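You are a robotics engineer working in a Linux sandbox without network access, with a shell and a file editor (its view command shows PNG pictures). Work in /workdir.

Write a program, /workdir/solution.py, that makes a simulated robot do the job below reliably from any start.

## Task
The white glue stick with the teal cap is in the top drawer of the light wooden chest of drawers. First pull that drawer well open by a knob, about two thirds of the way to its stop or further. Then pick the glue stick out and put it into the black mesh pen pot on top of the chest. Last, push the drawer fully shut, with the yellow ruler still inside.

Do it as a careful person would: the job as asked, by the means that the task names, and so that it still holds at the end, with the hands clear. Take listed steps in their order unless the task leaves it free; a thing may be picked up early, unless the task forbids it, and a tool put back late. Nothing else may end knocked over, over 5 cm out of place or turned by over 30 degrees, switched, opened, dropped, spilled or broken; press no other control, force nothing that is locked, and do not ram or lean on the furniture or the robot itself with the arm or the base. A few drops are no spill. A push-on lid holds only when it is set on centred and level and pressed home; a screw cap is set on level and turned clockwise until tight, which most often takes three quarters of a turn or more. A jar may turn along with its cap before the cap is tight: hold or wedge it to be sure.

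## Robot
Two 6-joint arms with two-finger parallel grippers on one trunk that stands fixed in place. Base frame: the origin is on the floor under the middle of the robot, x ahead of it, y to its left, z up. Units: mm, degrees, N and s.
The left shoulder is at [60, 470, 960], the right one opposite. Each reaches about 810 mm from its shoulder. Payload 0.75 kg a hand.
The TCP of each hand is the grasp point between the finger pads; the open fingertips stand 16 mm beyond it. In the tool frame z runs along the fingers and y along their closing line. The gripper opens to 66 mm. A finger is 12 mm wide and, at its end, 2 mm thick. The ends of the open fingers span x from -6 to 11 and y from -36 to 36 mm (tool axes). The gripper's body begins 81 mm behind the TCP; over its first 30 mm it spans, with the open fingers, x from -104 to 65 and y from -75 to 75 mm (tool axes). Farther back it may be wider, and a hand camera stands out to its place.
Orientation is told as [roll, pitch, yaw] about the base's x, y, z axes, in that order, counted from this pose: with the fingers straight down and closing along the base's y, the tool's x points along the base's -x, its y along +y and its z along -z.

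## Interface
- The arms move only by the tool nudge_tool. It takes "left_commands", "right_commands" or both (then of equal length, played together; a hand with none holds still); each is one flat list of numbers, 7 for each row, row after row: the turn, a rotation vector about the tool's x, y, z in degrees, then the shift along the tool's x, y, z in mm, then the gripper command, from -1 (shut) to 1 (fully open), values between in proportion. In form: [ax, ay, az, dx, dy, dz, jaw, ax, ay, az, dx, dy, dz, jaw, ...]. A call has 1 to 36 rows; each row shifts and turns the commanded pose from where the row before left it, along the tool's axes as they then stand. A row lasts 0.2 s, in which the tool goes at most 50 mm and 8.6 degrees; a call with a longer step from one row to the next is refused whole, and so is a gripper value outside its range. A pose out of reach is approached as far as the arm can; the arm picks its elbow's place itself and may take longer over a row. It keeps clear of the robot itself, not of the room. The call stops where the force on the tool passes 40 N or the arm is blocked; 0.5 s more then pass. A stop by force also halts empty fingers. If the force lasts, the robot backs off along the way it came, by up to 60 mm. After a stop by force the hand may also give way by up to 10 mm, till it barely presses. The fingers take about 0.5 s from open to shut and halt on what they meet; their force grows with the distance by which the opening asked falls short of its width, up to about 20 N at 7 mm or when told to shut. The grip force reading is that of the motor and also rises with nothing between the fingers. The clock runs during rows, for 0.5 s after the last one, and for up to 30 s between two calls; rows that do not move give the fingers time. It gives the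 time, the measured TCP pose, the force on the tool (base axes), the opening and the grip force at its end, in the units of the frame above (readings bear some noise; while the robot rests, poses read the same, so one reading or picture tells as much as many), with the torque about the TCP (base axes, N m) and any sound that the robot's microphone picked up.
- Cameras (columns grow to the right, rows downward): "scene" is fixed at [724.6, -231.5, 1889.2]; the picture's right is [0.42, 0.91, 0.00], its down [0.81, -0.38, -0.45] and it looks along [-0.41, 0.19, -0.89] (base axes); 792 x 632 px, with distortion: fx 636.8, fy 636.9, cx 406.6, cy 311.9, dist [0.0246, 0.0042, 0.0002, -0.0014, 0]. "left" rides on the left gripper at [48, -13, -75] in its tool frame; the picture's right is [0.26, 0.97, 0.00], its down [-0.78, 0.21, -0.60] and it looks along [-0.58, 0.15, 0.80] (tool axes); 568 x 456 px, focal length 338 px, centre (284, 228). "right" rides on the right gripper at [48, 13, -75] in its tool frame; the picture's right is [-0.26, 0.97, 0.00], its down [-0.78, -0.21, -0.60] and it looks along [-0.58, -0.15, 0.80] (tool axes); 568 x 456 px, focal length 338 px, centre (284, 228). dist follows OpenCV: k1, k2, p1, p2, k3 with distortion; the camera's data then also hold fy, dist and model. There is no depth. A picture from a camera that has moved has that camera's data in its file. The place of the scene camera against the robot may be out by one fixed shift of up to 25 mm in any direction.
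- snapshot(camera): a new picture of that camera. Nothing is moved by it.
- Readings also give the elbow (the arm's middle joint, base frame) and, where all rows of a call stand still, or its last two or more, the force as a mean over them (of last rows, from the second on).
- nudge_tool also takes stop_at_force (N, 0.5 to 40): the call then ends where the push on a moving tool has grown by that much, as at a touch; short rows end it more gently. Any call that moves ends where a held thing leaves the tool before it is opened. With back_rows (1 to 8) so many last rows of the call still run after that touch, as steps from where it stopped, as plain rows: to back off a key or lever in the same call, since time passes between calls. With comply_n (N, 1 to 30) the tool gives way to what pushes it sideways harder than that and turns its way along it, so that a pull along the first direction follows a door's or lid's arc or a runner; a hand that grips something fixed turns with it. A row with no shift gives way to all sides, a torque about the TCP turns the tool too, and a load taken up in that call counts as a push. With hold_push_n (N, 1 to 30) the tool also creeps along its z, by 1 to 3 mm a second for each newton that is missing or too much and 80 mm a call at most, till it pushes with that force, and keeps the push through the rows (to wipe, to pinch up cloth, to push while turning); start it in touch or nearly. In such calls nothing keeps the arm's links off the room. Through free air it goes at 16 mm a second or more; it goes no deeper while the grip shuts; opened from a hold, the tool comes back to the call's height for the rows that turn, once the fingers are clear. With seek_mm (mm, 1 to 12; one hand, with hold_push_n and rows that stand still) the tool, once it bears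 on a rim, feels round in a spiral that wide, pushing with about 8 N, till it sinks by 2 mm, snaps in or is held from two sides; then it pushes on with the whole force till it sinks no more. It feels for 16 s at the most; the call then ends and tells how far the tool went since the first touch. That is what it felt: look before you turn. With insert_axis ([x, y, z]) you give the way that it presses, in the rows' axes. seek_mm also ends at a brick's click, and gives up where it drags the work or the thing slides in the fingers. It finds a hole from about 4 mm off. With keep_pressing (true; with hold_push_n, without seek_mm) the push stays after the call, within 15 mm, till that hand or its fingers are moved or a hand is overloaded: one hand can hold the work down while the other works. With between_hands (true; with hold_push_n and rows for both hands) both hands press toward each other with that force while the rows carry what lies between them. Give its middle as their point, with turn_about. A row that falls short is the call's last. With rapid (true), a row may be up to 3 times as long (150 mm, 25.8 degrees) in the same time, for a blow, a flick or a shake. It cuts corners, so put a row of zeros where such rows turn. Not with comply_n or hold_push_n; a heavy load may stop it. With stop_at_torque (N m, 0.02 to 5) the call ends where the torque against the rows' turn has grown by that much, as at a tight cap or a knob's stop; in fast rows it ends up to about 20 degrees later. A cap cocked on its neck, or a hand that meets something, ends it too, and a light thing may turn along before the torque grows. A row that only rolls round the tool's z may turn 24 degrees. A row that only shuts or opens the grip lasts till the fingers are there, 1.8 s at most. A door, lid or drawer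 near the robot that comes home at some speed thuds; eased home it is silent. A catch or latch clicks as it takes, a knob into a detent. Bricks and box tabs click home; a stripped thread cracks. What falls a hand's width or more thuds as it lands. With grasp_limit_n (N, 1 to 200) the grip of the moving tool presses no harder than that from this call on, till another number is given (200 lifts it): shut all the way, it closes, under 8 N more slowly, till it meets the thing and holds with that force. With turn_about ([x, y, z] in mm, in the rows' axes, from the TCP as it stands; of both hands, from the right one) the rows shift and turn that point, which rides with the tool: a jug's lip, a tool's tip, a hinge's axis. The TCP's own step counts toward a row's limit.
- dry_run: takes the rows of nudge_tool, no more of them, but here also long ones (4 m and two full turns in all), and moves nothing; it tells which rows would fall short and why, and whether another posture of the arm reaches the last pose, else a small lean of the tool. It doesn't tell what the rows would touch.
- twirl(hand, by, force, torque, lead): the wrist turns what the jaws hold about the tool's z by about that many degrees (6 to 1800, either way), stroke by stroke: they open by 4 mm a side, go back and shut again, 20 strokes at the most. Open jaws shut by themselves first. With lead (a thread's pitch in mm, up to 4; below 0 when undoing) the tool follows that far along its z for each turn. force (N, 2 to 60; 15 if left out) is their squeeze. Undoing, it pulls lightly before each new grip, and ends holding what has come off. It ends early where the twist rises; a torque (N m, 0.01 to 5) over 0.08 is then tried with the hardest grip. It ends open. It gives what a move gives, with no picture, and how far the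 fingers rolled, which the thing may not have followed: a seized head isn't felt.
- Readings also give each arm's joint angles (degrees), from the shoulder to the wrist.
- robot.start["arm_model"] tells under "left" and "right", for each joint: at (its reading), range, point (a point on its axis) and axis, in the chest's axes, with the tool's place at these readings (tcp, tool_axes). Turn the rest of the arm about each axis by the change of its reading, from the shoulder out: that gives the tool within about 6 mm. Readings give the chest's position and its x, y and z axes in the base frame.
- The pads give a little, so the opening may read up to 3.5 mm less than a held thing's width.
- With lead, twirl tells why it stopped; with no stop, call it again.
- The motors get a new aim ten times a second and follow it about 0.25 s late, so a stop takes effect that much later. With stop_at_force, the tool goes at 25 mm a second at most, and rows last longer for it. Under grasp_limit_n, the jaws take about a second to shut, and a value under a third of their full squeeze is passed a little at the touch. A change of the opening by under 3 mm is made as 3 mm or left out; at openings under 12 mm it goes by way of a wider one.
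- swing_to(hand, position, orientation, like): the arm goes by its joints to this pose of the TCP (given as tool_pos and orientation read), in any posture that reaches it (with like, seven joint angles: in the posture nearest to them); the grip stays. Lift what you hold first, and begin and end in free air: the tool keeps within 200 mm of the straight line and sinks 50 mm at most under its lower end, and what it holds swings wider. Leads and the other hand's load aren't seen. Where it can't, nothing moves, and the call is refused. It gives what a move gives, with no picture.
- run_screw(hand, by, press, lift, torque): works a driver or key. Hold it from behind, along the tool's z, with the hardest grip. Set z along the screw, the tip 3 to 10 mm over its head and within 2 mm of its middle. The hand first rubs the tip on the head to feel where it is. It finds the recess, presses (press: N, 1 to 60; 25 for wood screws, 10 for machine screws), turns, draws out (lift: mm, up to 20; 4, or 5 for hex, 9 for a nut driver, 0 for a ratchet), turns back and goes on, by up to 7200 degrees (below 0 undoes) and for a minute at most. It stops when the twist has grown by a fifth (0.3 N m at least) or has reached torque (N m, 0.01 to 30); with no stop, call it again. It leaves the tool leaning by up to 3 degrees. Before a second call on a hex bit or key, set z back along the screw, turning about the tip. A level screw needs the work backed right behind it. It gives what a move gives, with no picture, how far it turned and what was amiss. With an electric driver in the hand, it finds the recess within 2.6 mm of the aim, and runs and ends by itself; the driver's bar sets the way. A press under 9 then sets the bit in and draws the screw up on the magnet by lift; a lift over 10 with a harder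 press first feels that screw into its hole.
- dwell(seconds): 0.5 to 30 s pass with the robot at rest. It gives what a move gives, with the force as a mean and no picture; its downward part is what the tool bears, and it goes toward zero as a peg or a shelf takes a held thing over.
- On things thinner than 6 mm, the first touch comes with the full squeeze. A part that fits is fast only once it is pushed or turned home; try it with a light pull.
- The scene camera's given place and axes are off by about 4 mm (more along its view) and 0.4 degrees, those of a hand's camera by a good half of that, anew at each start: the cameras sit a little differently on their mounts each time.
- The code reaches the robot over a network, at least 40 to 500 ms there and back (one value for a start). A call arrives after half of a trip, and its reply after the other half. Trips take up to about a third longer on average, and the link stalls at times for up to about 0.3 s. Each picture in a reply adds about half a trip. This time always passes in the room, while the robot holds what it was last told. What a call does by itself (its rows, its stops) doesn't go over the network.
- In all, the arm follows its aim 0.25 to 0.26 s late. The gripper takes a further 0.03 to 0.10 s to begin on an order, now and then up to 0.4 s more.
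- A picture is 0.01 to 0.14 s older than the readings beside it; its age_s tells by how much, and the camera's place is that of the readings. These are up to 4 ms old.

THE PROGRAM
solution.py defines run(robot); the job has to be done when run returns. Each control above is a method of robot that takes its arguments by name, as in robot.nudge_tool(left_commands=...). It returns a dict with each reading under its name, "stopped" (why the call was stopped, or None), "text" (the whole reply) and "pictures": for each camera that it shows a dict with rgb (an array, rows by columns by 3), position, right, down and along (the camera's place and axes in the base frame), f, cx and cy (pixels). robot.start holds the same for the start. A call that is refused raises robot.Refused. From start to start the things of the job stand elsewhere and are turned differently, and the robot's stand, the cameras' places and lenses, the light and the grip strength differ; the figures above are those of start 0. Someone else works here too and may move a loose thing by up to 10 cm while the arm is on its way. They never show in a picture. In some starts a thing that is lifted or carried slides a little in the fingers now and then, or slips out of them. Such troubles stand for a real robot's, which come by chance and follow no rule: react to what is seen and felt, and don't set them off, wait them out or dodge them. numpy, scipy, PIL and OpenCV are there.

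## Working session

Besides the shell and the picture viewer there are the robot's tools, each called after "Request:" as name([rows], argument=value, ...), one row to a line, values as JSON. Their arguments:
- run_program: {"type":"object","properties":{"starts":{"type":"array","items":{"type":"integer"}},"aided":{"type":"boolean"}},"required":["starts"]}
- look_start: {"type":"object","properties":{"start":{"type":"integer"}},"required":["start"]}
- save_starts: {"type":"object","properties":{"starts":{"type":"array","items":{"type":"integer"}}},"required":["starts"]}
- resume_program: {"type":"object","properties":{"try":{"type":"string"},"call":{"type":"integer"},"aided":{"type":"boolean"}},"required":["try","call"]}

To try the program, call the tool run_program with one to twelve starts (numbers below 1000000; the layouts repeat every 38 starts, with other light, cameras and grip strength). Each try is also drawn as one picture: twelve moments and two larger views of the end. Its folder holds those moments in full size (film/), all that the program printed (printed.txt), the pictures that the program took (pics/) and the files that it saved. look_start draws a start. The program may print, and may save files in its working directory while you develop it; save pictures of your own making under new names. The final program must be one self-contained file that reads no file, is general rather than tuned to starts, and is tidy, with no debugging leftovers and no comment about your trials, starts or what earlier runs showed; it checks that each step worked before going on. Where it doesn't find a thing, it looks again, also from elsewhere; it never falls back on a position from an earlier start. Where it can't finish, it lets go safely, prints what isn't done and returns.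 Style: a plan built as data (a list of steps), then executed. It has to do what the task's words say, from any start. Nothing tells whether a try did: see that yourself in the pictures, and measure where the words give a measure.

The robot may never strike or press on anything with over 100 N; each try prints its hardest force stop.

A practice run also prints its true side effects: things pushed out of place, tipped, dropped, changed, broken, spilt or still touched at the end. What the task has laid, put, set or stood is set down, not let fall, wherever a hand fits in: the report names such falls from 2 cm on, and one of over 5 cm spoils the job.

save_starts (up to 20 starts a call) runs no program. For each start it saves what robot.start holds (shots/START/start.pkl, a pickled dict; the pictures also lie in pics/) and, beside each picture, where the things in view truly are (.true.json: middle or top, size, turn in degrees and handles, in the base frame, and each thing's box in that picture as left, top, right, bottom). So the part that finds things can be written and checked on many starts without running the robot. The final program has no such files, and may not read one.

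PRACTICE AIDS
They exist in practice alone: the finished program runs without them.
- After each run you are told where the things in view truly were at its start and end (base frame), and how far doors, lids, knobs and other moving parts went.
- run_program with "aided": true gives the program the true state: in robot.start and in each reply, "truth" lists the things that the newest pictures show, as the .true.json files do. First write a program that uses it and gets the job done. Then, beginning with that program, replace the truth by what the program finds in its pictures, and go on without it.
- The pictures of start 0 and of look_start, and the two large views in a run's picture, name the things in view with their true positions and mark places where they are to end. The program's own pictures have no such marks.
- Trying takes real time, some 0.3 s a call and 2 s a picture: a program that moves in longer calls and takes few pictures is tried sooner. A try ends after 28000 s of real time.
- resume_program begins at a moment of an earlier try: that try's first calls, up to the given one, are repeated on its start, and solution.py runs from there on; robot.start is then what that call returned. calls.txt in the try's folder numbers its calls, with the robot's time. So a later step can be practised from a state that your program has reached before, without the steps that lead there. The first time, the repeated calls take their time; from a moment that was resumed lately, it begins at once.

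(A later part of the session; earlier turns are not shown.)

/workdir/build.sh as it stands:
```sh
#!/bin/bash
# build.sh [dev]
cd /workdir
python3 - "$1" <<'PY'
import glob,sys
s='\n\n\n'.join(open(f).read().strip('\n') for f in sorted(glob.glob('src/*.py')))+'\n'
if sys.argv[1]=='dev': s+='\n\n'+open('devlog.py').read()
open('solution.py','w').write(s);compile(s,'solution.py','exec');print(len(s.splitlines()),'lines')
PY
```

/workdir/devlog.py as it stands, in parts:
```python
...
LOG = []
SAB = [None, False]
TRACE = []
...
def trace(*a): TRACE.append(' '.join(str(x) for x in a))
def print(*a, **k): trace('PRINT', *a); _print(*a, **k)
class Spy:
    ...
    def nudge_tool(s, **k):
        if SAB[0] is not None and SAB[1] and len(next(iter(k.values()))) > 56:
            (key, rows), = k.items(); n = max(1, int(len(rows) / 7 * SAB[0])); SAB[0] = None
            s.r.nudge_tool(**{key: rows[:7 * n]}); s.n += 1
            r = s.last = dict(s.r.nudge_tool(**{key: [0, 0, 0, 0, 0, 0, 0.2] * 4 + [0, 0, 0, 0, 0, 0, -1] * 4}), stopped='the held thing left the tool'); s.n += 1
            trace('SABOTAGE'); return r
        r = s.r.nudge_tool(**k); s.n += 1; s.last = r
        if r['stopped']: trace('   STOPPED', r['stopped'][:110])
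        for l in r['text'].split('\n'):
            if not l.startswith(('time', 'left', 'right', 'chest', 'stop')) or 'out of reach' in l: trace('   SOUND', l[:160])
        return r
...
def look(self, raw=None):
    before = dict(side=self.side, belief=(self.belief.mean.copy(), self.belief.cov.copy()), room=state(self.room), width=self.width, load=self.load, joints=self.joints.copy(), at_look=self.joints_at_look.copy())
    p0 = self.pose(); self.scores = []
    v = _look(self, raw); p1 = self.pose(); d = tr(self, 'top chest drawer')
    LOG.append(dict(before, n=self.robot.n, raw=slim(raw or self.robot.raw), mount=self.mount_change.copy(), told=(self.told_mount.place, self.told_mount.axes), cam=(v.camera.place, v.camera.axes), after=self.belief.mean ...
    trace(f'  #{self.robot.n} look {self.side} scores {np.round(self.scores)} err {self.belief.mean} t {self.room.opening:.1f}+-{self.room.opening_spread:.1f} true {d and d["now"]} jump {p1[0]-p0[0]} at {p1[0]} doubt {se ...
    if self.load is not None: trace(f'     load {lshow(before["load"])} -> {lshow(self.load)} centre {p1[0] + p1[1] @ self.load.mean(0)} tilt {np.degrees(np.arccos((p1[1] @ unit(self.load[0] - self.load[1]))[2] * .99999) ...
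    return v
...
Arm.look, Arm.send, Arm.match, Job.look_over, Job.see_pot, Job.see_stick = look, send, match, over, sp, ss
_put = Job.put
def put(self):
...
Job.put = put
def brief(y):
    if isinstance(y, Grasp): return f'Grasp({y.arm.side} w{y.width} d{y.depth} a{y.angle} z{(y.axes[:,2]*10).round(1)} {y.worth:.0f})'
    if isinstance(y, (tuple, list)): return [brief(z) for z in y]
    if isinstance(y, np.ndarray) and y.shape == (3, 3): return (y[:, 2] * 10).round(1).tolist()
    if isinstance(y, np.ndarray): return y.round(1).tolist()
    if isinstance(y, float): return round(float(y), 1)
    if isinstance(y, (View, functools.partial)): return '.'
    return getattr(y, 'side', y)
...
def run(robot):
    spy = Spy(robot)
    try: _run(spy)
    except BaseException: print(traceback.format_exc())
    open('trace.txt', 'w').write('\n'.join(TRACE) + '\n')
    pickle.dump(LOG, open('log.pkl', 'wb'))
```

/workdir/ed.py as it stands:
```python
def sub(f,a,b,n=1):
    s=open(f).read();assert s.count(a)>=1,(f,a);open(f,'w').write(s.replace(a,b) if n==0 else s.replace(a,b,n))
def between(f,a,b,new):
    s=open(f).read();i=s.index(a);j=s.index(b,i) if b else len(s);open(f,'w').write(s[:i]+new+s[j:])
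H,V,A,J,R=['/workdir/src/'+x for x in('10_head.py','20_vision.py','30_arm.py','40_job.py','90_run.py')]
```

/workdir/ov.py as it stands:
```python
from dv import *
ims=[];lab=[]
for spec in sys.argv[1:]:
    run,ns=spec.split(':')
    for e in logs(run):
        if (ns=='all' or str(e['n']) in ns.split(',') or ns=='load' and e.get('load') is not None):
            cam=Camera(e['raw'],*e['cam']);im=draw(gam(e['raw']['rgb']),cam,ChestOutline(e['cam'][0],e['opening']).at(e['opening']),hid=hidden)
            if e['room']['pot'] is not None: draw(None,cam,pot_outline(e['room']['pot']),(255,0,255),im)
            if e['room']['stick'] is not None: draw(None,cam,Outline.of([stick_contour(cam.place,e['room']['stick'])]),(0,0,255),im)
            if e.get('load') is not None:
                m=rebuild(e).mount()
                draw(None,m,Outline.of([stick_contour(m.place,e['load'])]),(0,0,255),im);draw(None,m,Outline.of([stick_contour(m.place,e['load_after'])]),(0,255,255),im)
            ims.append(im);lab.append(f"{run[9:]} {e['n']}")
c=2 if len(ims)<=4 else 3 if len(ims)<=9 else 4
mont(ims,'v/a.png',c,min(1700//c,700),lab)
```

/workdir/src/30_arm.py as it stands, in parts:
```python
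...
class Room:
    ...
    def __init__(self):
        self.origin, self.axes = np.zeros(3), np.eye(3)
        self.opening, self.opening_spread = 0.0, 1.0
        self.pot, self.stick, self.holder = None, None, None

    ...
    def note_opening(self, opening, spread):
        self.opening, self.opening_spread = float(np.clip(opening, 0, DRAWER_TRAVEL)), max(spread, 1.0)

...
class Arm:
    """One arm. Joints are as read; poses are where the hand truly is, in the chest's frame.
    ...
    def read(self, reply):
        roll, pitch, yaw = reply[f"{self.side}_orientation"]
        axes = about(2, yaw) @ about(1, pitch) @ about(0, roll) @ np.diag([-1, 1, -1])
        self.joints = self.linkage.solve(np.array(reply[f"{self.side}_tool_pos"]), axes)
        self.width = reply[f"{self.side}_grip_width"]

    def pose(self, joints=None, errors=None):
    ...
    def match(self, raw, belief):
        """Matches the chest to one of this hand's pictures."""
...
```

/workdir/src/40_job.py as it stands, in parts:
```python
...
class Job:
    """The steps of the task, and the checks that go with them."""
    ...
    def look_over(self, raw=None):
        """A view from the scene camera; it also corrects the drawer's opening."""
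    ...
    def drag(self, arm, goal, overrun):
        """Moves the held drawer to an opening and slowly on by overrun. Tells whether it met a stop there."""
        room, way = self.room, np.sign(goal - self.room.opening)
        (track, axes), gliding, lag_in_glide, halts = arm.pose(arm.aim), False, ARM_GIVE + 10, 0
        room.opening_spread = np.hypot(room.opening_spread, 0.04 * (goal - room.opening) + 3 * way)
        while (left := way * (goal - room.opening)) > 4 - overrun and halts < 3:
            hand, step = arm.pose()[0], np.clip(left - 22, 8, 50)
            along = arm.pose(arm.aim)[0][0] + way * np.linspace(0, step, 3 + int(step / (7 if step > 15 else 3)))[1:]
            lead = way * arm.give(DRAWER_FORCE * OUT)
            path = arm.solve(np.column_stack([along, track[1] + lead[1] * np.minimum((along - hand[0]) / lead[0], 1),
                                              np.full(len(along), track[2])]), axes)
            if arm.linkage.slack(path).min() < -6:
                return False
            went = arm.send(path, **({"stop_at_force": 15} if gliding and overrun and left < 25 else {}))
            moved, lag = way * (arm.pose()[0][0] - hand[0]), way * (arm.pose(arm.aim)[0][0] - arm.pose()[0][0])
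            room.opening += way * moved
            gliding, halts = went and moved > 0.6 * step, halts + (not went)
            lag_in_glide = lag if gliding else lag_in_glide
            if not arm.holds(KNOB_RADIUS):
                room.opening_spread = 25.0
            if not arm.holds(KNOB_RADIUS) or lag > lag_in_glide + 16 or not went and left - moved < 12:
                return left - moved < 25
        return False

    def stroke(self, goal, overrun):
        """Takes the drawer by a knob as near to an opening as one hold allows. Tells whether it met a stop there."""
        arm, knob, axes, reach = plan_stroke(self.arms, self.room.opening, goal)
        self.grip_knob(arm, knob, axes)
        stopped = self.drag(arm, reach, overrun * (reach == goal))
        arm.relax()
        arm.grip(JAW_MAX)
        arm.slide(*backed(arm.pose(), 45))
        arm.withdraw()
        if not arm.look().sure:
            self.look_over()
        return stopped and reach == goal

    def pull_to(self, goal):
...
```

Request:
run_program(starts=[22,29,31,32,33,34,35,37], aided=true)

```text
start 22: the program ran to its end; ended at 366 s after 174 calls; force stops 4, the hardest at 41 N; side effects: none; picture: runs/029_start22/film.png
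truly, at the start (base frame, mm): top chest drawer middle [782.0, 146.0, 767.0], slid to 0.0 (shut 0.0, open 343.0); pen pot middle [687.0, 132.0, 949.0], turned -54.0 degrees; desk fan vanes middle [666.0, 340.0, 1165.0], turned to 0.0 degrees (shut 0.0, open 180.0); desk fan speed dial middle [645.0, 320.0, 947.0], turned to 0.0 degrees (shut 0.0, open 120.0)
truly, at the end (base frame, mm): top chest drawer middle [782.0, 146.0, 767.0], slid to -0.0 (shut 0.0, open 343.0); glue stick middle [708.0, 128.0, 952.0], turned 131.0 degrees; pen pot middle [687.0, 132.0, 949.0], turned -54.0 degrees; desk fan vanes middle [666.0, 340.0, 1165.0], turned to 0.0 degrees (shut 0.0, open 180.0); desk fan speed dial middle [645.0, 320.0, 947.0], turned to 0.0 degrees (shut 0.0, open 120.0); desk fan middle [695.0, 370.0, 1099.0], turned -45.0 degrees; desk fan cord middle [642.0, 592.0, 909.0]
truly, parts that move: top chest drawer slides from 0 (shut) to 343 (open) mm: 0 at the start, 0 to 261.3 on the way, -0 at the end; desk fan vanes turns from 0 (shut) to 180 (open) degrees: 0 at the start, 0 to 0 on the way, 0 at the end; desk fan speed dial turns from 0 (shut) to 120 (open) degrees: 0 at the start, 0 to 0 on the way, 0 at the end; dial turns from 0 (shut) to 355 (open) degrees: 0 at the start, 0 to 0 on the way, 0 at the end; second chest drawer slides from 0 (shut) to 343 (open) mm: 0 at the start, 0 to 0 on the way, 0 at the end
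Done.

start 29: the program ran to its end; ended at 211 s after 81 calls; force stops 0; side effects: none; picture: runs/029_start29/film.png
truly, at the start (base frame, mm): top chest drawer middle [853.0, 217.0, 767.0], slid to 0.0 (shut 0.0, open 343.0); pen pot middle [722.0, 194.0, 949.0], turned -47.0 degrees; desk fan vanes middle [736.0, 411.0, 1165.0], turned to 0.0 degrees (shut 0.0, open 180.0)
truly, at the end (base frame, mm): top chest drawer middle [853.0, 217.0, 767.0], slid to -0.0 (shut 0.0, open 343.0); glue stick middle [730.0, 188.0, 952.0], turned -132.0 degrees; pen pot middle [722.0, 194.0, 949.0], turned -47.0 degrees; desk fan vanes middle [736.0, 411.0, 1165.0], turned to 0.0 degrees (shut 0.0, open 180.0)
truly, parts that move: top chest drawer slides from 0 (shut) to 343 (open) mm: 0 at the start, 0 to 274.4 on the way, -0 at the end; desk fan vanes turns from 0 (shut) to 180 (open) degrees: 0 at the start, 0 to 0 on the way, 0 at the end; desk fan speed dial turns from 0 (shut) to 120 (open) degrees: 0 at the start, 0 to 0 on the way, 0 at the end; dial turns from 0 (shut) to 355 (open) degrees: 0 at the start, 0 to 0 on the way, 0 at the end; second chest drawer slides from 0 (shut) to 343 (open) mm: 0 at the start, 0 to 0 on the way, 0 at the end
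Done.

start 31: the program ran to its end; ended at 416 s after 152 calls; force stops 3, the hardest at 40 N; side effects: none; picture: runs/029_start31/film.png
truly, at the start (base frame, mm): top chest drawer middle [888.0, 110.0, 767.0], slid to 0.0 (shut 0.0, open 343.0); pen pot middle [652.0, 191.0, 949.0], turned 111.0 degrees
truly, at the end (base frame, mm): top chest drawer middle [888.0, 110.0, 767.0], slid to -0.0 (shut 0.0, open 343.0); glue stick middle [655.0, 188.0, 952.0], turned -144.0 degrees; pen pot middle [648.0, 191.0, 949.0], turned 109.0 degrees
truly, parts that move: top chest drawer slides from 0 (shut) to 343 (open) mm: 0 at the start, 0 to 343 on the way, -0 at the end; desk fan speed dial turns from 0 (shut) to 120 (open) degrees: 0 at the start, 0 to 0 on the way, 0 at the end; dial turns from 0 (shut) to 355 (open) degrees: 0 at the start, 0 to 0 on the way, 0 at the end; second chest drawer slides from 0 (shut) to 343 (open) mm: 0 at the start, 0 to 0 on the way, 0 at the end; desk fan vanes turns from 0 (shut) to 180 (open) degrees: 0 at the start, 0 to 0 on the way, 0 at the end
Done.

start 32: the program ran to its end; ended at 213 s after 82 calls; force stops 0; side effects: none; picture: runs/029_start32/film.png
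truly, at the start (base frame, mm): top chest drawer middle [924.0, 146.0, 767.0], slid to 0.0 (shut 0.0, open 343.0); pen pot middle [709.0, 243.0, 949.0], turned 15.0 degrees
truly, at the end (base frame, mm): top chest drawer middle [924.0, 146.0, 767.0], slid to -0.0 (shut 0.0, open 343.0); glue stick middle [722.0, 236.0, 952.0], turned 160.0 degrees; pen pot middle [709.0, 242.0, 949.0], turned 15.0 degrees
truly, parts that move: top chest drawer slides from 0 (shut) to 343 (open) mm: 0 at the start, 0 to 274.1 on the way, -0 at the end; desk fan speed dial turns from 0 (shut) to 120 (open) degrees: 0 at the start, 0 to 0 on the way, 0 at the end; dial turns from 0 (shut) to 355 (open) degrees: 0 at the start, 0 to 0 on the way, 0 at the end; second chest drawer slides from 0 (shut) to 343 (open) mm: 0 at the start, 0 to 0 on the way, 0 at the end; desk fan vanes turns from 0 (shut) to 180 (open) degrees: 0 at the start, 0 to 0 on the way, 0 at the end
Done.

start 33: the program ran to its end; ended at 214 s after 89 calls; force stops 4, the hardest at 40 N; side effects: none; picture: runs/029_start33/film.png
truly, at the start (base frame, mm): top chest drawer middle [853.0, 146.0, 767.0], slid to 0.0 (shut 0.0, open 343.0); pen pot middle [588.0, 243.0, 949.0], turned -40.0 degrees
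truly, at the end (base frame, mm): top chest drawer middle [853.0, 146.0, 767.0], slid to -0.0 (shut 0.0, open 343.0); glue stick middle [596.0, 240.0, 952.0], turned -173.0 degrees; pen pot middle [588.0, 243.0, 949.0], turned -40.0 degrees
truly, parts that move: top chest drawer slides from 0 (shut) to 343 (open) mm: 0 at the start, 0 to 272 on the way, -0 at the end; desk fan speed dial turns from 0 (shut) to 120 (open) degrees: 0 at the start, 0 to 0 on the way, 0 at the end; dial turns from 0 (shut) to 355 (open) degrees: 0 at the start, 0 to 0 on the way, 0 at the end; desk fan vanes turns from 0 (shut) to 180 (open) degrees: 0 at the start, 0 to 0 on the way, 0 at the end; second chest drawer slides from 0 (shut) to 343 (open) mm: 0 at the start, 0 to 0 on the way, 0 at the end
Done.

start 34: the program ran to its end; ended at 286 s after 135 calls; force stops 4, the hardest at 40 N; side effects: none; picture: runs/029_start34/film.png
truly, at the start (base frame, mm): top chest drawer middle [782.0, 146.0, 767.0], slid to 0.0 (shut 0.0, open 343.0); pen pot middle [658.0, 91.0, 949.0], turned -43.0 degrees
truly, at the end (base frame, mm): top chest drawer middle [782.0, 146.0, 767.0], slid to -0.0 (shut 0.0, open 343.0); glue stick middle [669.0, 86.0, 952.0], turned -170.0 degrees; pen pot middle [658.0, 91.0, 949.0], turned -43.0 degrees; desk fan vanes middle [666.0, 340.0, 1165.0], turned to 0.0 degrees (shut 0.0, open 180.0); desk fan speed dial middle [645.0, 320.0, 947.0], turned to 0.0 degrees (shut 0.0, open 120.0); desk fan middle [695.0, 370.0, 1099.0], turned -45.0 degrees
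truly, parts that move: top chest drawer slides from 0 (shut) to 343 (open) mm: 0 at the start, 0 to 272.8 on the way, -0 at the end; desk fan speed dial turns from 0 (shut) to 120 (open) degrees: 0 at the start, 0 to 0 on the way, 0 at the end; dial turns from 0 (shut) to 355 (open) degrees: 0 at the start, 0 to 0 on the way, 0 at the end; second chest drawer slides from 0 (shut) to 343 (open) mm: 0 at the start, 0 to 0 on the way, 0 at the end; desk fan vanes turns from 0 (shut) to 180 (open) degrees: 0 at the start, 0 to 0 on the way, 0 at the end
Done.

start 35: the program ran to its end; ended at 229 s after 104 calls; force stops 2, the hardest at 47 N; side effects: none; picture: runs/029_start35/film.png
truly, at the start (base frame, mm): top chest drawer middle [853.0, 217.0, 767.0], slid to 0.0 (shut 0.0, open 343.0); pen pot middle [699.0, 216.0, 949.0], turned -161.0 degrees; desk fan vanes middle [736.0, 411.0, 1165.0], turned to 0.0 degrees (shut 0.0, open 180.0)
truly, at the end (base frame, mm): top chest drawer middle [853.0, 217.0, 767.0], slid to -0.0 (shut 0.0, open 343.0); glue stick middle [700.0, 213.0, 952.0], turned -127.0 degrees; pen pot middle [699.0, 216.0, 949.0], turned -161.0 degrees; desk fan vanes middle [736.0, 411.0, 1165.0], turned to 0.0 degrees (shut 0.0, open 180.0)
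truly, parts that move: top chest drawer slides from 0 (shut) to 343 (open) mm: 0 at the start, 0 to 275.7 on the way, -0 at the end; desk fan vanes turns from 0 (shut) to 180 (open) degrees: 0 at the start, 0 to 0 on the way, 0 at the end; desk fan speed dial turns from 0 (shut) to 120 (open) degrees: 0 at the start, 0 to 0 on the way, 0 at the end; dial turns from 0 (shut) to 355 (open) degrees: 0 at the start, 0 to 0 on the way, 0 at the end; second chest drawer slides from 0 (shut) to 343 (open) mm: 0 at the start, 0 to 0 on the way, 0 at the end
Done.

start 37: the program ran to its end; ended at 337 s after 120 calls; force stops 3, the hardest at 40 N; side effects: none; picture: runs/029_start37/film.png
truly, at the start (base frame, mm): top chest drawer middle [818.0, 110.0, 767.0], slid to 0.0 (shut 0.0, open 343.0); pen pot middle [608.0, 199.0, 949.0], turned -127.0 degrees; desk fan vanes middle [701.0, 305.0, 1165.0], turned to 0.0 degrees (shut 0.0, open 180.0)
truly, at the end (base frame, mm): top chest drawer middle [818.0, 110.0, 767.0], slid to -0.0 (shut 0.0, open 343.0); glue stick middle [617.0, 196.0, 952.0], turned -46.0 degrees; pen pot middle [608.0, 199.0, 949.0], turned -127.0 degrees; desk fan vanes middle [701.0, 305.0, 1165.0], turned to 0.0 degrees (shut 0.0, open 180.0)
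truly, parts that move: top chest drawer slides from 0 (shut) to 343 (open) mm: 0 at the start, 0 to 274.2 on the way, -0 at the end; desk fan vanes turns from 0 (shut) to 180 (open) degrees: 0 at the start, 0 to 0 on the way, 0 at the end; desk fan speed dial turns from 0 (shut) to 120 (open) degrees: 0 at the start, 0 to 0 on the way, 0 at the end; dial turns from 0 (shut) to 355 (open) degrees: 0 at the start, 0 to 0 on the way, 0 at the end; second chest drawer slides from 0 (shut) to 343 (open) mm: 0 at the start, 0 to 0 on the way, 0 at the end
Done.
```

```bash
cd /workdir && cat > seq.sh <<'E'
#!/bin/bash
for a in "$@"; do for r in runs/$a; do echo -n "${r#runs/}: "; grep -E "^> (take|put|set_down|stand_on|recover|stroke|view_of)|^     pot False|PRINT|out of reach|thud|SABOT" $r/trace.txt | sed -E 's/^> ([a-z_]+).*/\1/; s/^ +pot False.*/NOPOT/; s/PRINT (.*)/[\1]/; s/.*out of reach, app.*/SHORT/; s/.*thud.*/THUD/' | tr '\n' ' ' | cut -c1-${W:-400} | tr -d '\n'; echo; done; done
E
chmod +x seq.sh; ./seq.sh '029_*'; awk '/> stroke \[0/{f=1} f' runs/029_start22/trace.txt | grep -E "^[<>]|STOP|SOUND|look" | cut -c1-200 | head -50
```

```text
029_start22: stroke take view_of put set_down stroke stroke stroke stroke stroke [Done.] 
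029_start29: stroke take view_of put set_down stroke [Done.] 
029_start31: stroke stroke stroke take view_of put set_down stroke stroke [Done.] 
029_start32: stroke take view_of put set_down stroke [Done.] 
029_start33: stroke take view_of put set_down stroke [Done.] 
029_start34: stroke stroke view_of take view_of put set_down stroke stroke [Done.] 
029_start35: stroke take view_of put set_down stroke stroke [Done.] 
029_start37: stroke stroke take view_of put set_down stroke stroke [Done.] 
> stroke [0.0]
< plan_stroke ['left', 0, [-7.1, 2.4, -6.6], 0.0] cpu 0.6
> grip_knob ['left', 0, [-7.1, 2.4, -6.6]]
  #60 look left scores [60. 62.] err [-0.  -0.4  0.   1.5  1.1  1.8  6.7  2.4  2.1] t 262.4+-1.6 true 261.3 jump [8.7 4.9 1.7] at [ 323.  -215.6  836.2] doubt 3
  #63 look left scores [50. 53.] err [-0.2 -0.4  0.   1.7  0.9  1.9  4.9  2.6  2. ] t 262.9+-1.3 true 261.3 jump [-2.6  0.7 -1. ] at [ 284.  -209.7  811.8] doubt 2
> drag ['left', 0.0, np.int64(20)]
   SOUND heard: click
< drag True cpu 0.0
> withdraw []
  #86 look left scores [89. 56.] err [-0.  -0.4  0.1  2.4  0.7  2.   6.7  2.8  2.4] t 11.5+-1.9 true -0.0 jump [ 4.  -1.2 -1.6] at [  46.9 -238.6  840.9] doubt 2
< stroke True cpu 4.1
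> stroke [0.0]
< plan_stroke ['left', 0, [-9.4, 1.7, -3.0], 0.0] cpu 0.1
> grip_knob ['left', 0, [-9.4, 1.7, -3.0]]
  #89 look left scores [66. 68.] err [ 0.4 -0.   0.1  2.1  2.4  2.1 11.4  1.4  1.3] t 9.2+-1.4 true -0.0 jump [ 6.6 -5.   0.7] at [  87.2 -218.3  804.2] doubt 2
  #91 look left scores [42. 42.] err [ 0.3 -0.   0.1  2.   2.4  1.9 10.9  0.8  1.4] t 9.3+-1.1 true -0.0 jump [-1.6 -0.6  0.4] at [  41.7 -206.1  796. ] doubt 2
> drag ['left', 0.0, np.int64(20)]
   STOPPED stopped in row 4 (left hand): the force on the tool passed its limit at 41 N (the readings are from after the 
< drag True cpu 0.0
> withdraw []
  #106 look left scores [62. 90.] err [ 0.3 -0.1  0.1  1.4  2.4  1.7  9.  -0.   1.9] t 6.6+-1.0 true -0.0 jump [-1.7  0.6  2.8] at [  88.6 -276.3  910.1] doubt 2
< stroke True cpu 3.9
> stroke [0.0]
< plan_stroke ['left', 0, [-9.4, 1.7, -3.0], 0.0] cpu 0.1
> grip_knob ['left', 0, [-9.4, 1.7, -3.0]]
  #109 look left scores [72. 78.] err [ 0.4 -0.1  0.1  1.9  2.3  2.   9.4 -0.4  2. ] t 6.4+-1.0 true -0.0 jump [ 1.8 -1.2 -1.5] at [  83.8 -216.3  812.5] doubt 2
  #113 look left scores [37. 44.] err [ 0.2 -0.1  0.1  2.   2.2  1.9  9.  -2.1  2.1] t 6.7+-1.0 true -0.0 jump [-2.5 -2.1 -0.3] at [  38.2 -207.9  794.9] doubt 2
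> drag ['left', 0.0, np.int64(20)]
   STOPPED stopped in row 4 (left hand): the force on the tool passed its limit at 41 N (the readings are from after the 
< drag True cpu 0.0
> withdraw []
  #128 look left scores [63. 93.] err [ 0.1 -0.2 -0.1  2.2  1.9  1.1  5.8 -1.4  3.7] t 4.6+-1.1 true -0.0 jump [-2.9  1.7  1.8] at [  85.5 -280.1  913.1] doubt 3
< stroke True cpu 3.8
> stroke [0.0]
< plan_stroke ['left', 0, [-9.4, 1.7, -3.0], 0.0] cpu 0.0
> grip_knob ['left', 0, [-9.4, 1.7, -3.0]]
  #131 look left scores [72. 79.] err [ 0.3 -0.2 -0.1  2.6  2.2  1.5  7.4 -1.1  3.7] t 4.1+-1.0 true -0.0 jump [ 3.  -1.  -0.1] at [  83.1 -217.2  812.2] doubt 2
  #135 look left scores [44. 49.] err [ 0.1 -0.2 -0.1  2.4  2.1  1.6  7.2 -2.9  3.7] t 4.3+-1.0 true -0.0 jump [-2.  -1.9 -0.6] at [  35.6 -207.6  793.2] doubt 2
> drag ['left', 0.0, np.int64(20)]
< drag True cpu 0.0
> withdraw []
  #150 look left scores [76. 95.] err [ 0.  -0.2 -0.2  2.6  1.7  0.9  3.9 -1.5  4.6] t 3.1+-1.1 true -0.0 jump [-3.1  2.5  0.6] at [  83.9 -280.2  909.9] doubt 2
< stroke True cpu 3.9
> stroke [0.0]
< plan_stroke ['left', 0, [-9.4, 2.2, -2.6], 0.0] cpu 0.0
> grip_knob ['left', 0, [-9.4, 2.2, -2.6]]
  #153 look left scores [103. 113.] err [-0.   0.  -0.2  2.8  1.4  1.6  2.8  0.4  4. ] t 2.3+-1.0 true -0.0 jump [-1.4  1.4 -4.3] at [  77.9 -216.2  806.4] doubt 2
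  #156 look left scores [54. 57.] err [-0.1  0.1 -0.2  2.7  1.4  1.5  2.6 -0.3  3.8] t 2.3+-1.0 true -0.0 jump [-1.  -1.  -0.8] at [  35.3 -208.4  790.3] doubt 2
> drag ['left', 0.0, np.int64(20)]
   STOPPED stopped in row 4 (left hand): the force on the tool passed its limit at 41 N (the readings are from after the 
```

```bash
cd /workdir && awk '/> stroke \[0/{f=1} f' runs/029_start22/trace.txt | sed -n 9,40p | cut -c1-200; echo; for r in runs/02[569]_*; do awk '/> stroke \[0/{f=1} f' $r/trace.txt | grep -B40 -m1 -E "look .* true -?0\.[0-9] " | grep -E "SOUND|STOPPED|< drag|true -?0\.[0-9] " | sed -E 's/.*look.* t ([0-9.+-]+) true.*/t=\1/; s/ *STOPPED.*at ([0-9]+) N.*/stop\1/; s/ *SOUND heard: //; s/ cpu.*//' | tr '\n' ' ' | cut -c1-150 | tr -d '\n'; echo " ${r#runs/}"; done
```

```text
  #62 l 3 at [ 286.6 -210.4  812.8] lag [10.9  2.6 28.7] q [ 78  61  51 -48  84 141] off [ 0.6 -3.2 -0.   0.8  0.1  0.3] F [ 1  3 -9] w 65.6 0 T 166.8
  #63 look left scores [50. 53.] err [-0.2 -0.4  0.   1.7  0.9  1.9  4.9  2.6  2. ] t 262.9+-1.3 true 261.3 jump [-2.6  0.7 -1. ] at [ 284.  -209.7  811.8] doubt 2
  #64 l 6 at [ 263.  -200.3  793.8] lag [ 3.1 -2.2  1.5] q [ 76  62  52 -49  81 142] off [ 0.3 -0.6  0.7  0.4 -0.2  0.2] F [3 3 4] w 65.6 0 T 169.9
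  #65 l 2 at [ 260.5 -203.2  786.4] lag [ 4.7 -0.3  4.9] q [ 76  63  52 -49  82 141] off [ 0.3 -0.9  0.4  0.5 -0.3  0.1] F [-13 -21   5] w 65.6 0 T 171.0
  #66 l 2 at [ 262.5 -201.3  784.1] lag [ 7.3  3.9 25.6] q [ 76  63  52 -49  80 141] off [ 0.3 -3.   0.3  0.6  0.1  0.3] F [16 25 -9] w 65.6 0 T 172.1
  #67 l 2 at [ 260.6 -203.   787.8] lag [ 8.6  5.6 29. ] q [ 76  63  52 -49  82 141] off [ 0.3 -3.1 -0.3  0.6  0.2  0.2] F [-2 -3 -8] w 65.6 0 T 173.2
  #68 l 2 at [ 262.8 -200.2  789.7] lag [ 8.9  5.  27. ] q [ 76  63  51 -49  81 141] off [ 0.4 -3.2  0.3  0.6 -0.3  0.1] F [ 5  7 -7] w 65.6 0 T 174.3
  #69 l 6 at [ 263.  -201.   788.8] lag [ 8.6  5.8 27.8] q [ 76  63  52 -49  81 141] off [ 0.4 -3.   0.   0.2 -0.1  0.3] F [ 9 12 -3] w 30.9 22 T 176.4
> drag ['left', 0.0, np.int64(20)]
  #70 l 9 at [ 245.4 -201.   788.9] lag [-23.8  12.4  27.7] q [ 74  59  60 -49  75 142] off [-2.6 -3.1  0.9 -1.2 -0.2  0.2] F [26 14 -2] w 30.9 22 T 178.9
  #71 l 9 at [ 194.4 -200.9  789.2] lag [-22.8  11.6  27.5] q [ 69  54  69 -52  69 142] off [-2.5 -3.1  0.7 -1.4 -0.5  0.3] F [24 10 -1] w 30.9 21 T 181.3
  #72 l 9 at [ 142.7 -200.5  789.3] lag [-21.1   9.2  27.3] q [ 64  51  76 -55  63 143] off [-2.3 -3.   0.5 -1.1 -0.3  0.2] F [21 11 -3] w 30.9 21 T 184.0
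  #73 l 9 at [  90.9 -200.2  789.6] lag [-19.3   6.5  27. ] q [ 58  49  80 -58  58 142] off [-2.1 -3.   0.5 -1.  -0.2  0.3] F [20 12 -2] w 30.9 21 T 186.5
  #74 l 9 at [  40.7 -199.4  789.7] lag [-19.1   3.4  27. ] q [ 52  47  83 -61  53 141] off [-2.  -3.1  0.6 -0.7  0.   0.3] F [16 15 -4] w 30.6 21 T 189.0
  #75 l 4 at [  23.8 -199.6  789.9] lag [-20.7   1.3  26.7] q [ 50  47  84 -62  51 140] off [-2.1 -3.2  1.  -0.8 -0.1  0.4] F [17 16 -4] w 30.6 21 T 190.5
  #76 l 4 at [  17.1 -199.6  790. ] lag [-22.    0.5  26.7] q [ 49  47  85 -63  50 140] off [-2.2 -3.1  0.7 -0.5  0.3  0.2] F [16 19 -5] w 30.6 21 T 192.0
  #77 l 4 at [   7.8 -199.5  790.1] lag [-20.8   0.1  26.6] q [ 48  47  85 -63  50 140] off [-2.1 -3.1  0.7 -0.4  0.3  0.2] F [14 16 -6] w 30.6 21 T 193.5
   SOUND heard: click
  #78 l 4 at [   0.5 -199.5  790.2] lag [-21.5  -0.3  26.5] q [ 47  47  85 -63  49 139] off [-2.2 -3.1  0.7 -0.5  0.3  0.2] F [14 19 -6] w 30.6 21 T 195.0
  #79 l 4 at [  -2.  -199.3  789.6] lag [-27.   -0.8  27. ] q [ 47  46  85 -63  48 139] off [-2.7 -3.   0.6 -0.7  0.3 -0. ] F [18 15 -5] w 30.3 20 T 196.5
  #80 l 4 at [  -2.3 -199.2  789.5] lag [-34.6  -1.   27.1] q [ 47  46  85 -63  48 139] off [-3.6 -2.9  0.4 -1.1 -0.  -0.4] F [24  6 -1] w 30.3 20 T 198.0
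  #81 l 4 at [  -2.4 -199.   789.4] lag [-42.5  -1.2  27.2] q [ 47  46  85 -63  48 139] off [-4.4 -2.8  0.2 -1.3 -0.4 -0.8] F [30  1 -1] w 30.3 20 T 199.5
< drag True cpu 0.0
  #82 l 6 at [  -2.3 -199.1  789.2] lag [-0.2  0.1  0.2] q [ 47  46  85 -63  48 139] off [-0.  -0.   0.1 -0.2 -0.1  0.2] F [  4 -19  11] w 30.3 20 T 201.3
  #83 l 6 at [  -1.5 -196.3  789.4] lag [-0.9 -2.7 -0. ] q [ 47  47  85 -64  48 139] off [-0.1 -0.3  0.4  0.4  0.   0.1] F [  3 -10   6] w 66.0 0 T 203.4
  #84 l 6 at [  20.4 -210.2  817.8] lag [ 6.8  0.5 19.3] q [ 50  41  88 -61  51 139] off [ 0.7 -2.8  1.   0.6  0.2 -0.1] F [  1  17 -10] w 66.0 0 T 205.3
> withdraw []
  #85 l 6 at [  42.9 -237.4  842.6] lag [ 6.2 -0.3 16.8] q [ 53  35  96 -61  53 141] off [ 0.6 -2.5  0.7  0.9  0.2  0.2] F [ 1 17 -9] w 66.0 0 T 207.4
  #86 look left scores [89. 56.] err [-0.  -0.4  0.1  2.4  0.7  2.   6.7  2.8  2.4] t 11.5+-1.9 true -0.0 jump [ 4.  -1.2 -1.6] at [  46.9 -238.6  840.9] doubt 2
< stroke True cpu 4.1
> stroke [0.0]
< plan_stroke ['left', 0, [-9.4, 1.7, -3.0], 0.0] cpu 0.1

click stop40 < drag True t=0.3+-1.0  025_start10
< drag False click stop40 < drag True t=0.0+-1.1  025_start15
< drag False click < drag True t=0.0+-1.0  025_start16
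click stop40 < drag True t=0.0+-1.0  025_start18
click stop40 < drag True t=0.0+-1.0  025_start20
< drag False click    STOPPED stopped in row 4 (left hand): the force on the tool changed by as much as was asked; the commanded pose now li < drag Tr 025_start23
 026_start22
   STOPPED stopped in row 4 (left hand): the force on the tool changed by as much as was asked; the commanded pose now li click < drag True t=6.2+-1.9 026_start24
click stop40 < drag True t=0.0+-1.7  026_start25
click stop40 < drag True t=0.0+-1.9  026_start26
< drag False click < drag True stop40 t=0.0+-1.9  026_start27
 026_start29
click < drag True t=11.5+-1.9  029_start22
click    STOPPED stopped in row 4 (left hand): the force on the tool changed by as much as was asked; the commanded pose now li < drag True t=0.0+-5.0 029_start29
< drag False click    STOPPED stopped in row 4 (left hand): the force on the tool changed by as much as was asked; the commanded pose now li < drag Tr 029_start31
click    STOPPED stopped in row 4 (left hand): the force on the tool changed by as much as was asked; the commanded pose now li < drag True t=1.1+-1.0 029_start32
click stop40 < drag True t=0.0+-1.2  029_start33
< drag False click < drag True t=0.0+-1.1  029_start34
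click stop43 < drag True t=4.1+-6.4  029_start35
< drag False click < drag True t=0.0+-1.0  029_start37
```

```bash
cd /workdir && grep -E "look.*true -?0\.[0-9] " runs/026_start24/trace.txt | tail -5 | cut -c1-190; OMP_NUM_THREADS=1 python3 ov.py 029_start22:86,89,106 026_start24:$(awk '/> stroke \[0/{f=1} f' runs/026_start24/trace.txt | grep -m1 -E "look.*true -?0\.[0-9] " | sed -E 's/ *#([0-9]+).*/\1/')
```

```text
  #6 look left scores [56. 55.] err [-0.8 -0.2  0.1  3.9 -0.3  2.   0.2 -1.4 -0.1] t 0.0+-1.0 true 0.0 jump [ 0.7  0.  -0.4] at [  26.4 -206.7  809.7] doubt 2
  #85 look left scores [79. 74.] err [-1.  -0.3  0.2  4.3 -1.1  1.6  6.8 -3.8  2.4] t 6.2+-1.9 true -0.0 jump [ 0.1 -0.7 -0.2] at [  46.1 -261.4  849.8] doubt 2
  #88 look left scores [92. 90.] err [-0.8 -0.1  0.2  3.7  0.1  1.9  9.9 -2.4  1.2] t 3.6+-1.5 true -0.0 jump [ 2.6 -0.3  0.1] at [  81.8 -216.5  817.2] doubt 2
  #90 look left scores [49. 55.] err [-0.9 -0.1  0.2  3.6  0.1  1.7 10.  -2.7  1.3] t 3.2+-1.1 true -0.0 jump [-0.5 -0.2  0.8] at [  36.9 -207.   797.3] doubt 2
  #103 look left scores [89. 97.] err [-1.  -0.2  0.1  3.7 -0.2  1.2  6.4 -2.2  2.5] t 0.7+-1.2 true -0.0 jump [-3.7  1.8  1.6] at [  70.4 -265.3  901.7] doubt 2
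```

View /workdir/v/a.png

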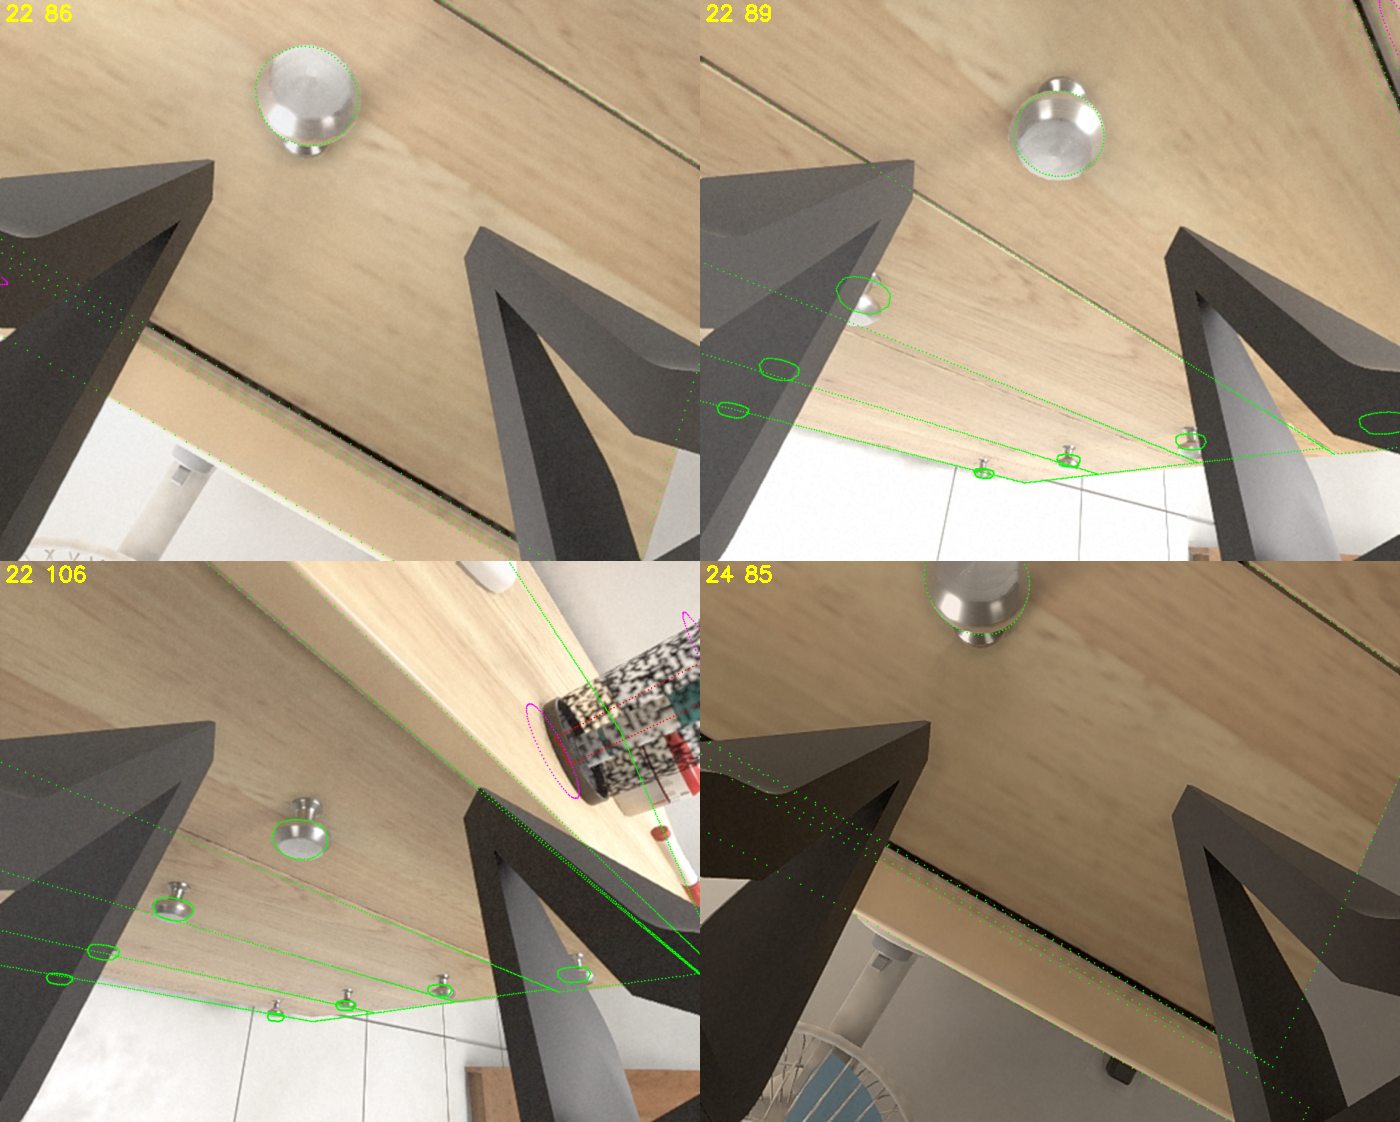

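```bash
cd /workdir && cat > t76.py <<'E'
import re,glob
for r in sorted(glob.glob('runs/02[569]_*/trace.txt')):
    t=u=None;out=[];ind=False
    for l in open(r):
        if m:=re.search(r'look .* t ([\d.]+)\+-[\d.]+ true (\S+) .* at \[ *(\S+)',l): t=float(m[1]);u=float(m[3]);
        if m:=re.match(r'  #\d+ [lr] \d+ at \[ *(\S+)',l):
            u=float(m[1])
        if l.startswith('> drag'): u0=u;t0=t;ind=True;goal=l.split(',')[1];s=''
        if 'click' in l: 
            if ind: s+=f' click@{t0+u-u0:.0f}'
            else: out.append('CLICK')
        if l.startswith('< drag'): ind=False;out.append(f'{goal}->{t0+u-u0:.1f}{s} {l.split()[2][0]}')
    print(r[5:16],'|'.join(out))
E
python3 t76.py
```

```text
025_start10  275.0->276.8 F| 0.0->-4.5 click@5 T
025_start15  275.0->275.2 T| 343.0->344.8 T| 0.0->312.3 F| 0.0->-3.7 click@1 T
025_start16  260.5->230.6 F| 275.0->276.9 F| 14.6->16.2 F| 0.0->-4.1 click@6 T
025_start18  275.0->277.3 F| 0.0->-0.3 click@7 T
025_start20  275.0->272.0 F| 188.0->185.8 F| 172.3->168.2 F| 0.0->-7.2 click@1 T
025_start23  275.0->273.8 F| 343.0->344.7 T| 134.2->131.5 F| 0.0->-10.6 click@-4 T
026_start22  260.6->244.0 F| 275.0->273.1 F
026_start24  275.0->257.4 F| 0.0->-0.8 click@5 T| 0.0->3.1 T
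026_start25  275.0->275.8 F| 0.0->-5.2 click@-2 T
026_start26  275.0->255.5 F| 275.0->274.5 F| 0.0->-4.6 click@-3 T
026_start27  231.6->224.2 T| 275.0->275.0 F| 14.4->14.1 F| 0.0->-3.3 click@0 T
026_start29  275.0->273.9 F
029_start22  260.6->263.5 T| 0.0->-2.5 click@8 T| 0.0->9.7 T| 0.0->7.0 T| 0.0->4.4 T| 0.0->0.2 T
029_start29  275.0->275.4 F| 0.0->1.8 click@9 T
029_start31  260.5->238.9 F| 275.0->271.2 F| 343.0->347.9 T| 149.1->146.0 F| 0.0->-7.0 click@-0 T
029_start32  275.0->274.3 F| 0.0->-2.5 click@6 T
029_start33  275.0->272.6 T| 0.0->-6.6 click@-2 T
029_start34  246.1->229.4 F| 275.0->275.8 F| 14.6->14.7 F| 0.0->0.7 click@4 T
029_start35  275.0->274.7 F| 0.0->2.5 click@10 T| 0.0->-0.1 T
029_start37  217.2->193.4 F| 275.0->275.2 F| 43.3->42.9 F| 0.0->-4.3 click@6 T
```

```bash
cd /workdir && python3 - <<'E'
from ed import *
sub(A,"""        self.width = reply[f"{self.side}_grip_width"]
""","""        self.width, self.heard_click = reply[f"{self.side}_grip_width"], "click" in reply["text"]
""")
sub(A,"""        self.opening, self.opening_spread = 0.0, 1.0
""","""        self.opening, self.opening_spread, self.latched = 0.0, 1.0, True
""")
sub(J,"""            room.opening += way * moved
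""","""            room.opening, room.latched = room.opening + way * moved, way < 0 and (room.latched or arm.heard_click)
""")
sub(J,"""        if not arm.look().sure:
            self.look_over()
        return stopped and reach == goal
""","""        if stopped and self.room.latched:
            self.room.note_opening(0, 1)
        elif not arm.look().sure:
            self.look_over()
        return stopped and reach == goal
""")
D='/workdir/devlog.py'
between(D,"        if SAB[0] is not None and SAB[1]","        r = s.r.nudge_tool(**k); s.n += 1; s.last = r","""        (key, rows), = [kv for kv in k.items() if kv[0].endswith('commands')]
        if SAB[0] is not None and any(a.load is not None and a.side in key for a in ARMS):
            cum = np.cumsum(np.linalg.norm(np.reshape(rows, (-1, 7))[:, 3:6], axis=1))
            if cum[-1] < SAB[0]: SAB[0] -= cum[-1]
            else:
                n = int(np.argmax(cum >= SAB[0])) + 1; SAB[0] = None
                s.r.nudge_tool(**{key: rows[:7 * n]}); s.n += 1
                r = s.last = dict(s.r.nudge_tool(**{key: [0, 0, 0, 0, 0, 0, 0.2] * 4 + [0, 0, 0, 0, 0, 0, -1] * 4}), stopped='the held thing left the tool'); s.n += 1
                trace('SABOTAGE'); return r
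""")
between(D,"_put = Job.put","def brief","""ARMS = []
_init = Arm.__init__
def init(self, *a): _init(self, *a); ARMS.append(self)
Arm.__init__ = init
""")
sub(D,"""    spy = Spy(robot)
""","""    spy = Spy(robot)
    if SAB[1]: SAB[0] = np.random.default_rng(int(abs(robot.start['pictures']['scene']['f']) * 1000)).uniform(*SAB[1]); trace('sab at', SAB[0])
""")
sub(D,"SAB = [None, False]","SAB = [None, (20, 300)]")
E
./build.sh dev; grep -c "text" shots/0/start.pkl
```

```text
1754 lines
2
```

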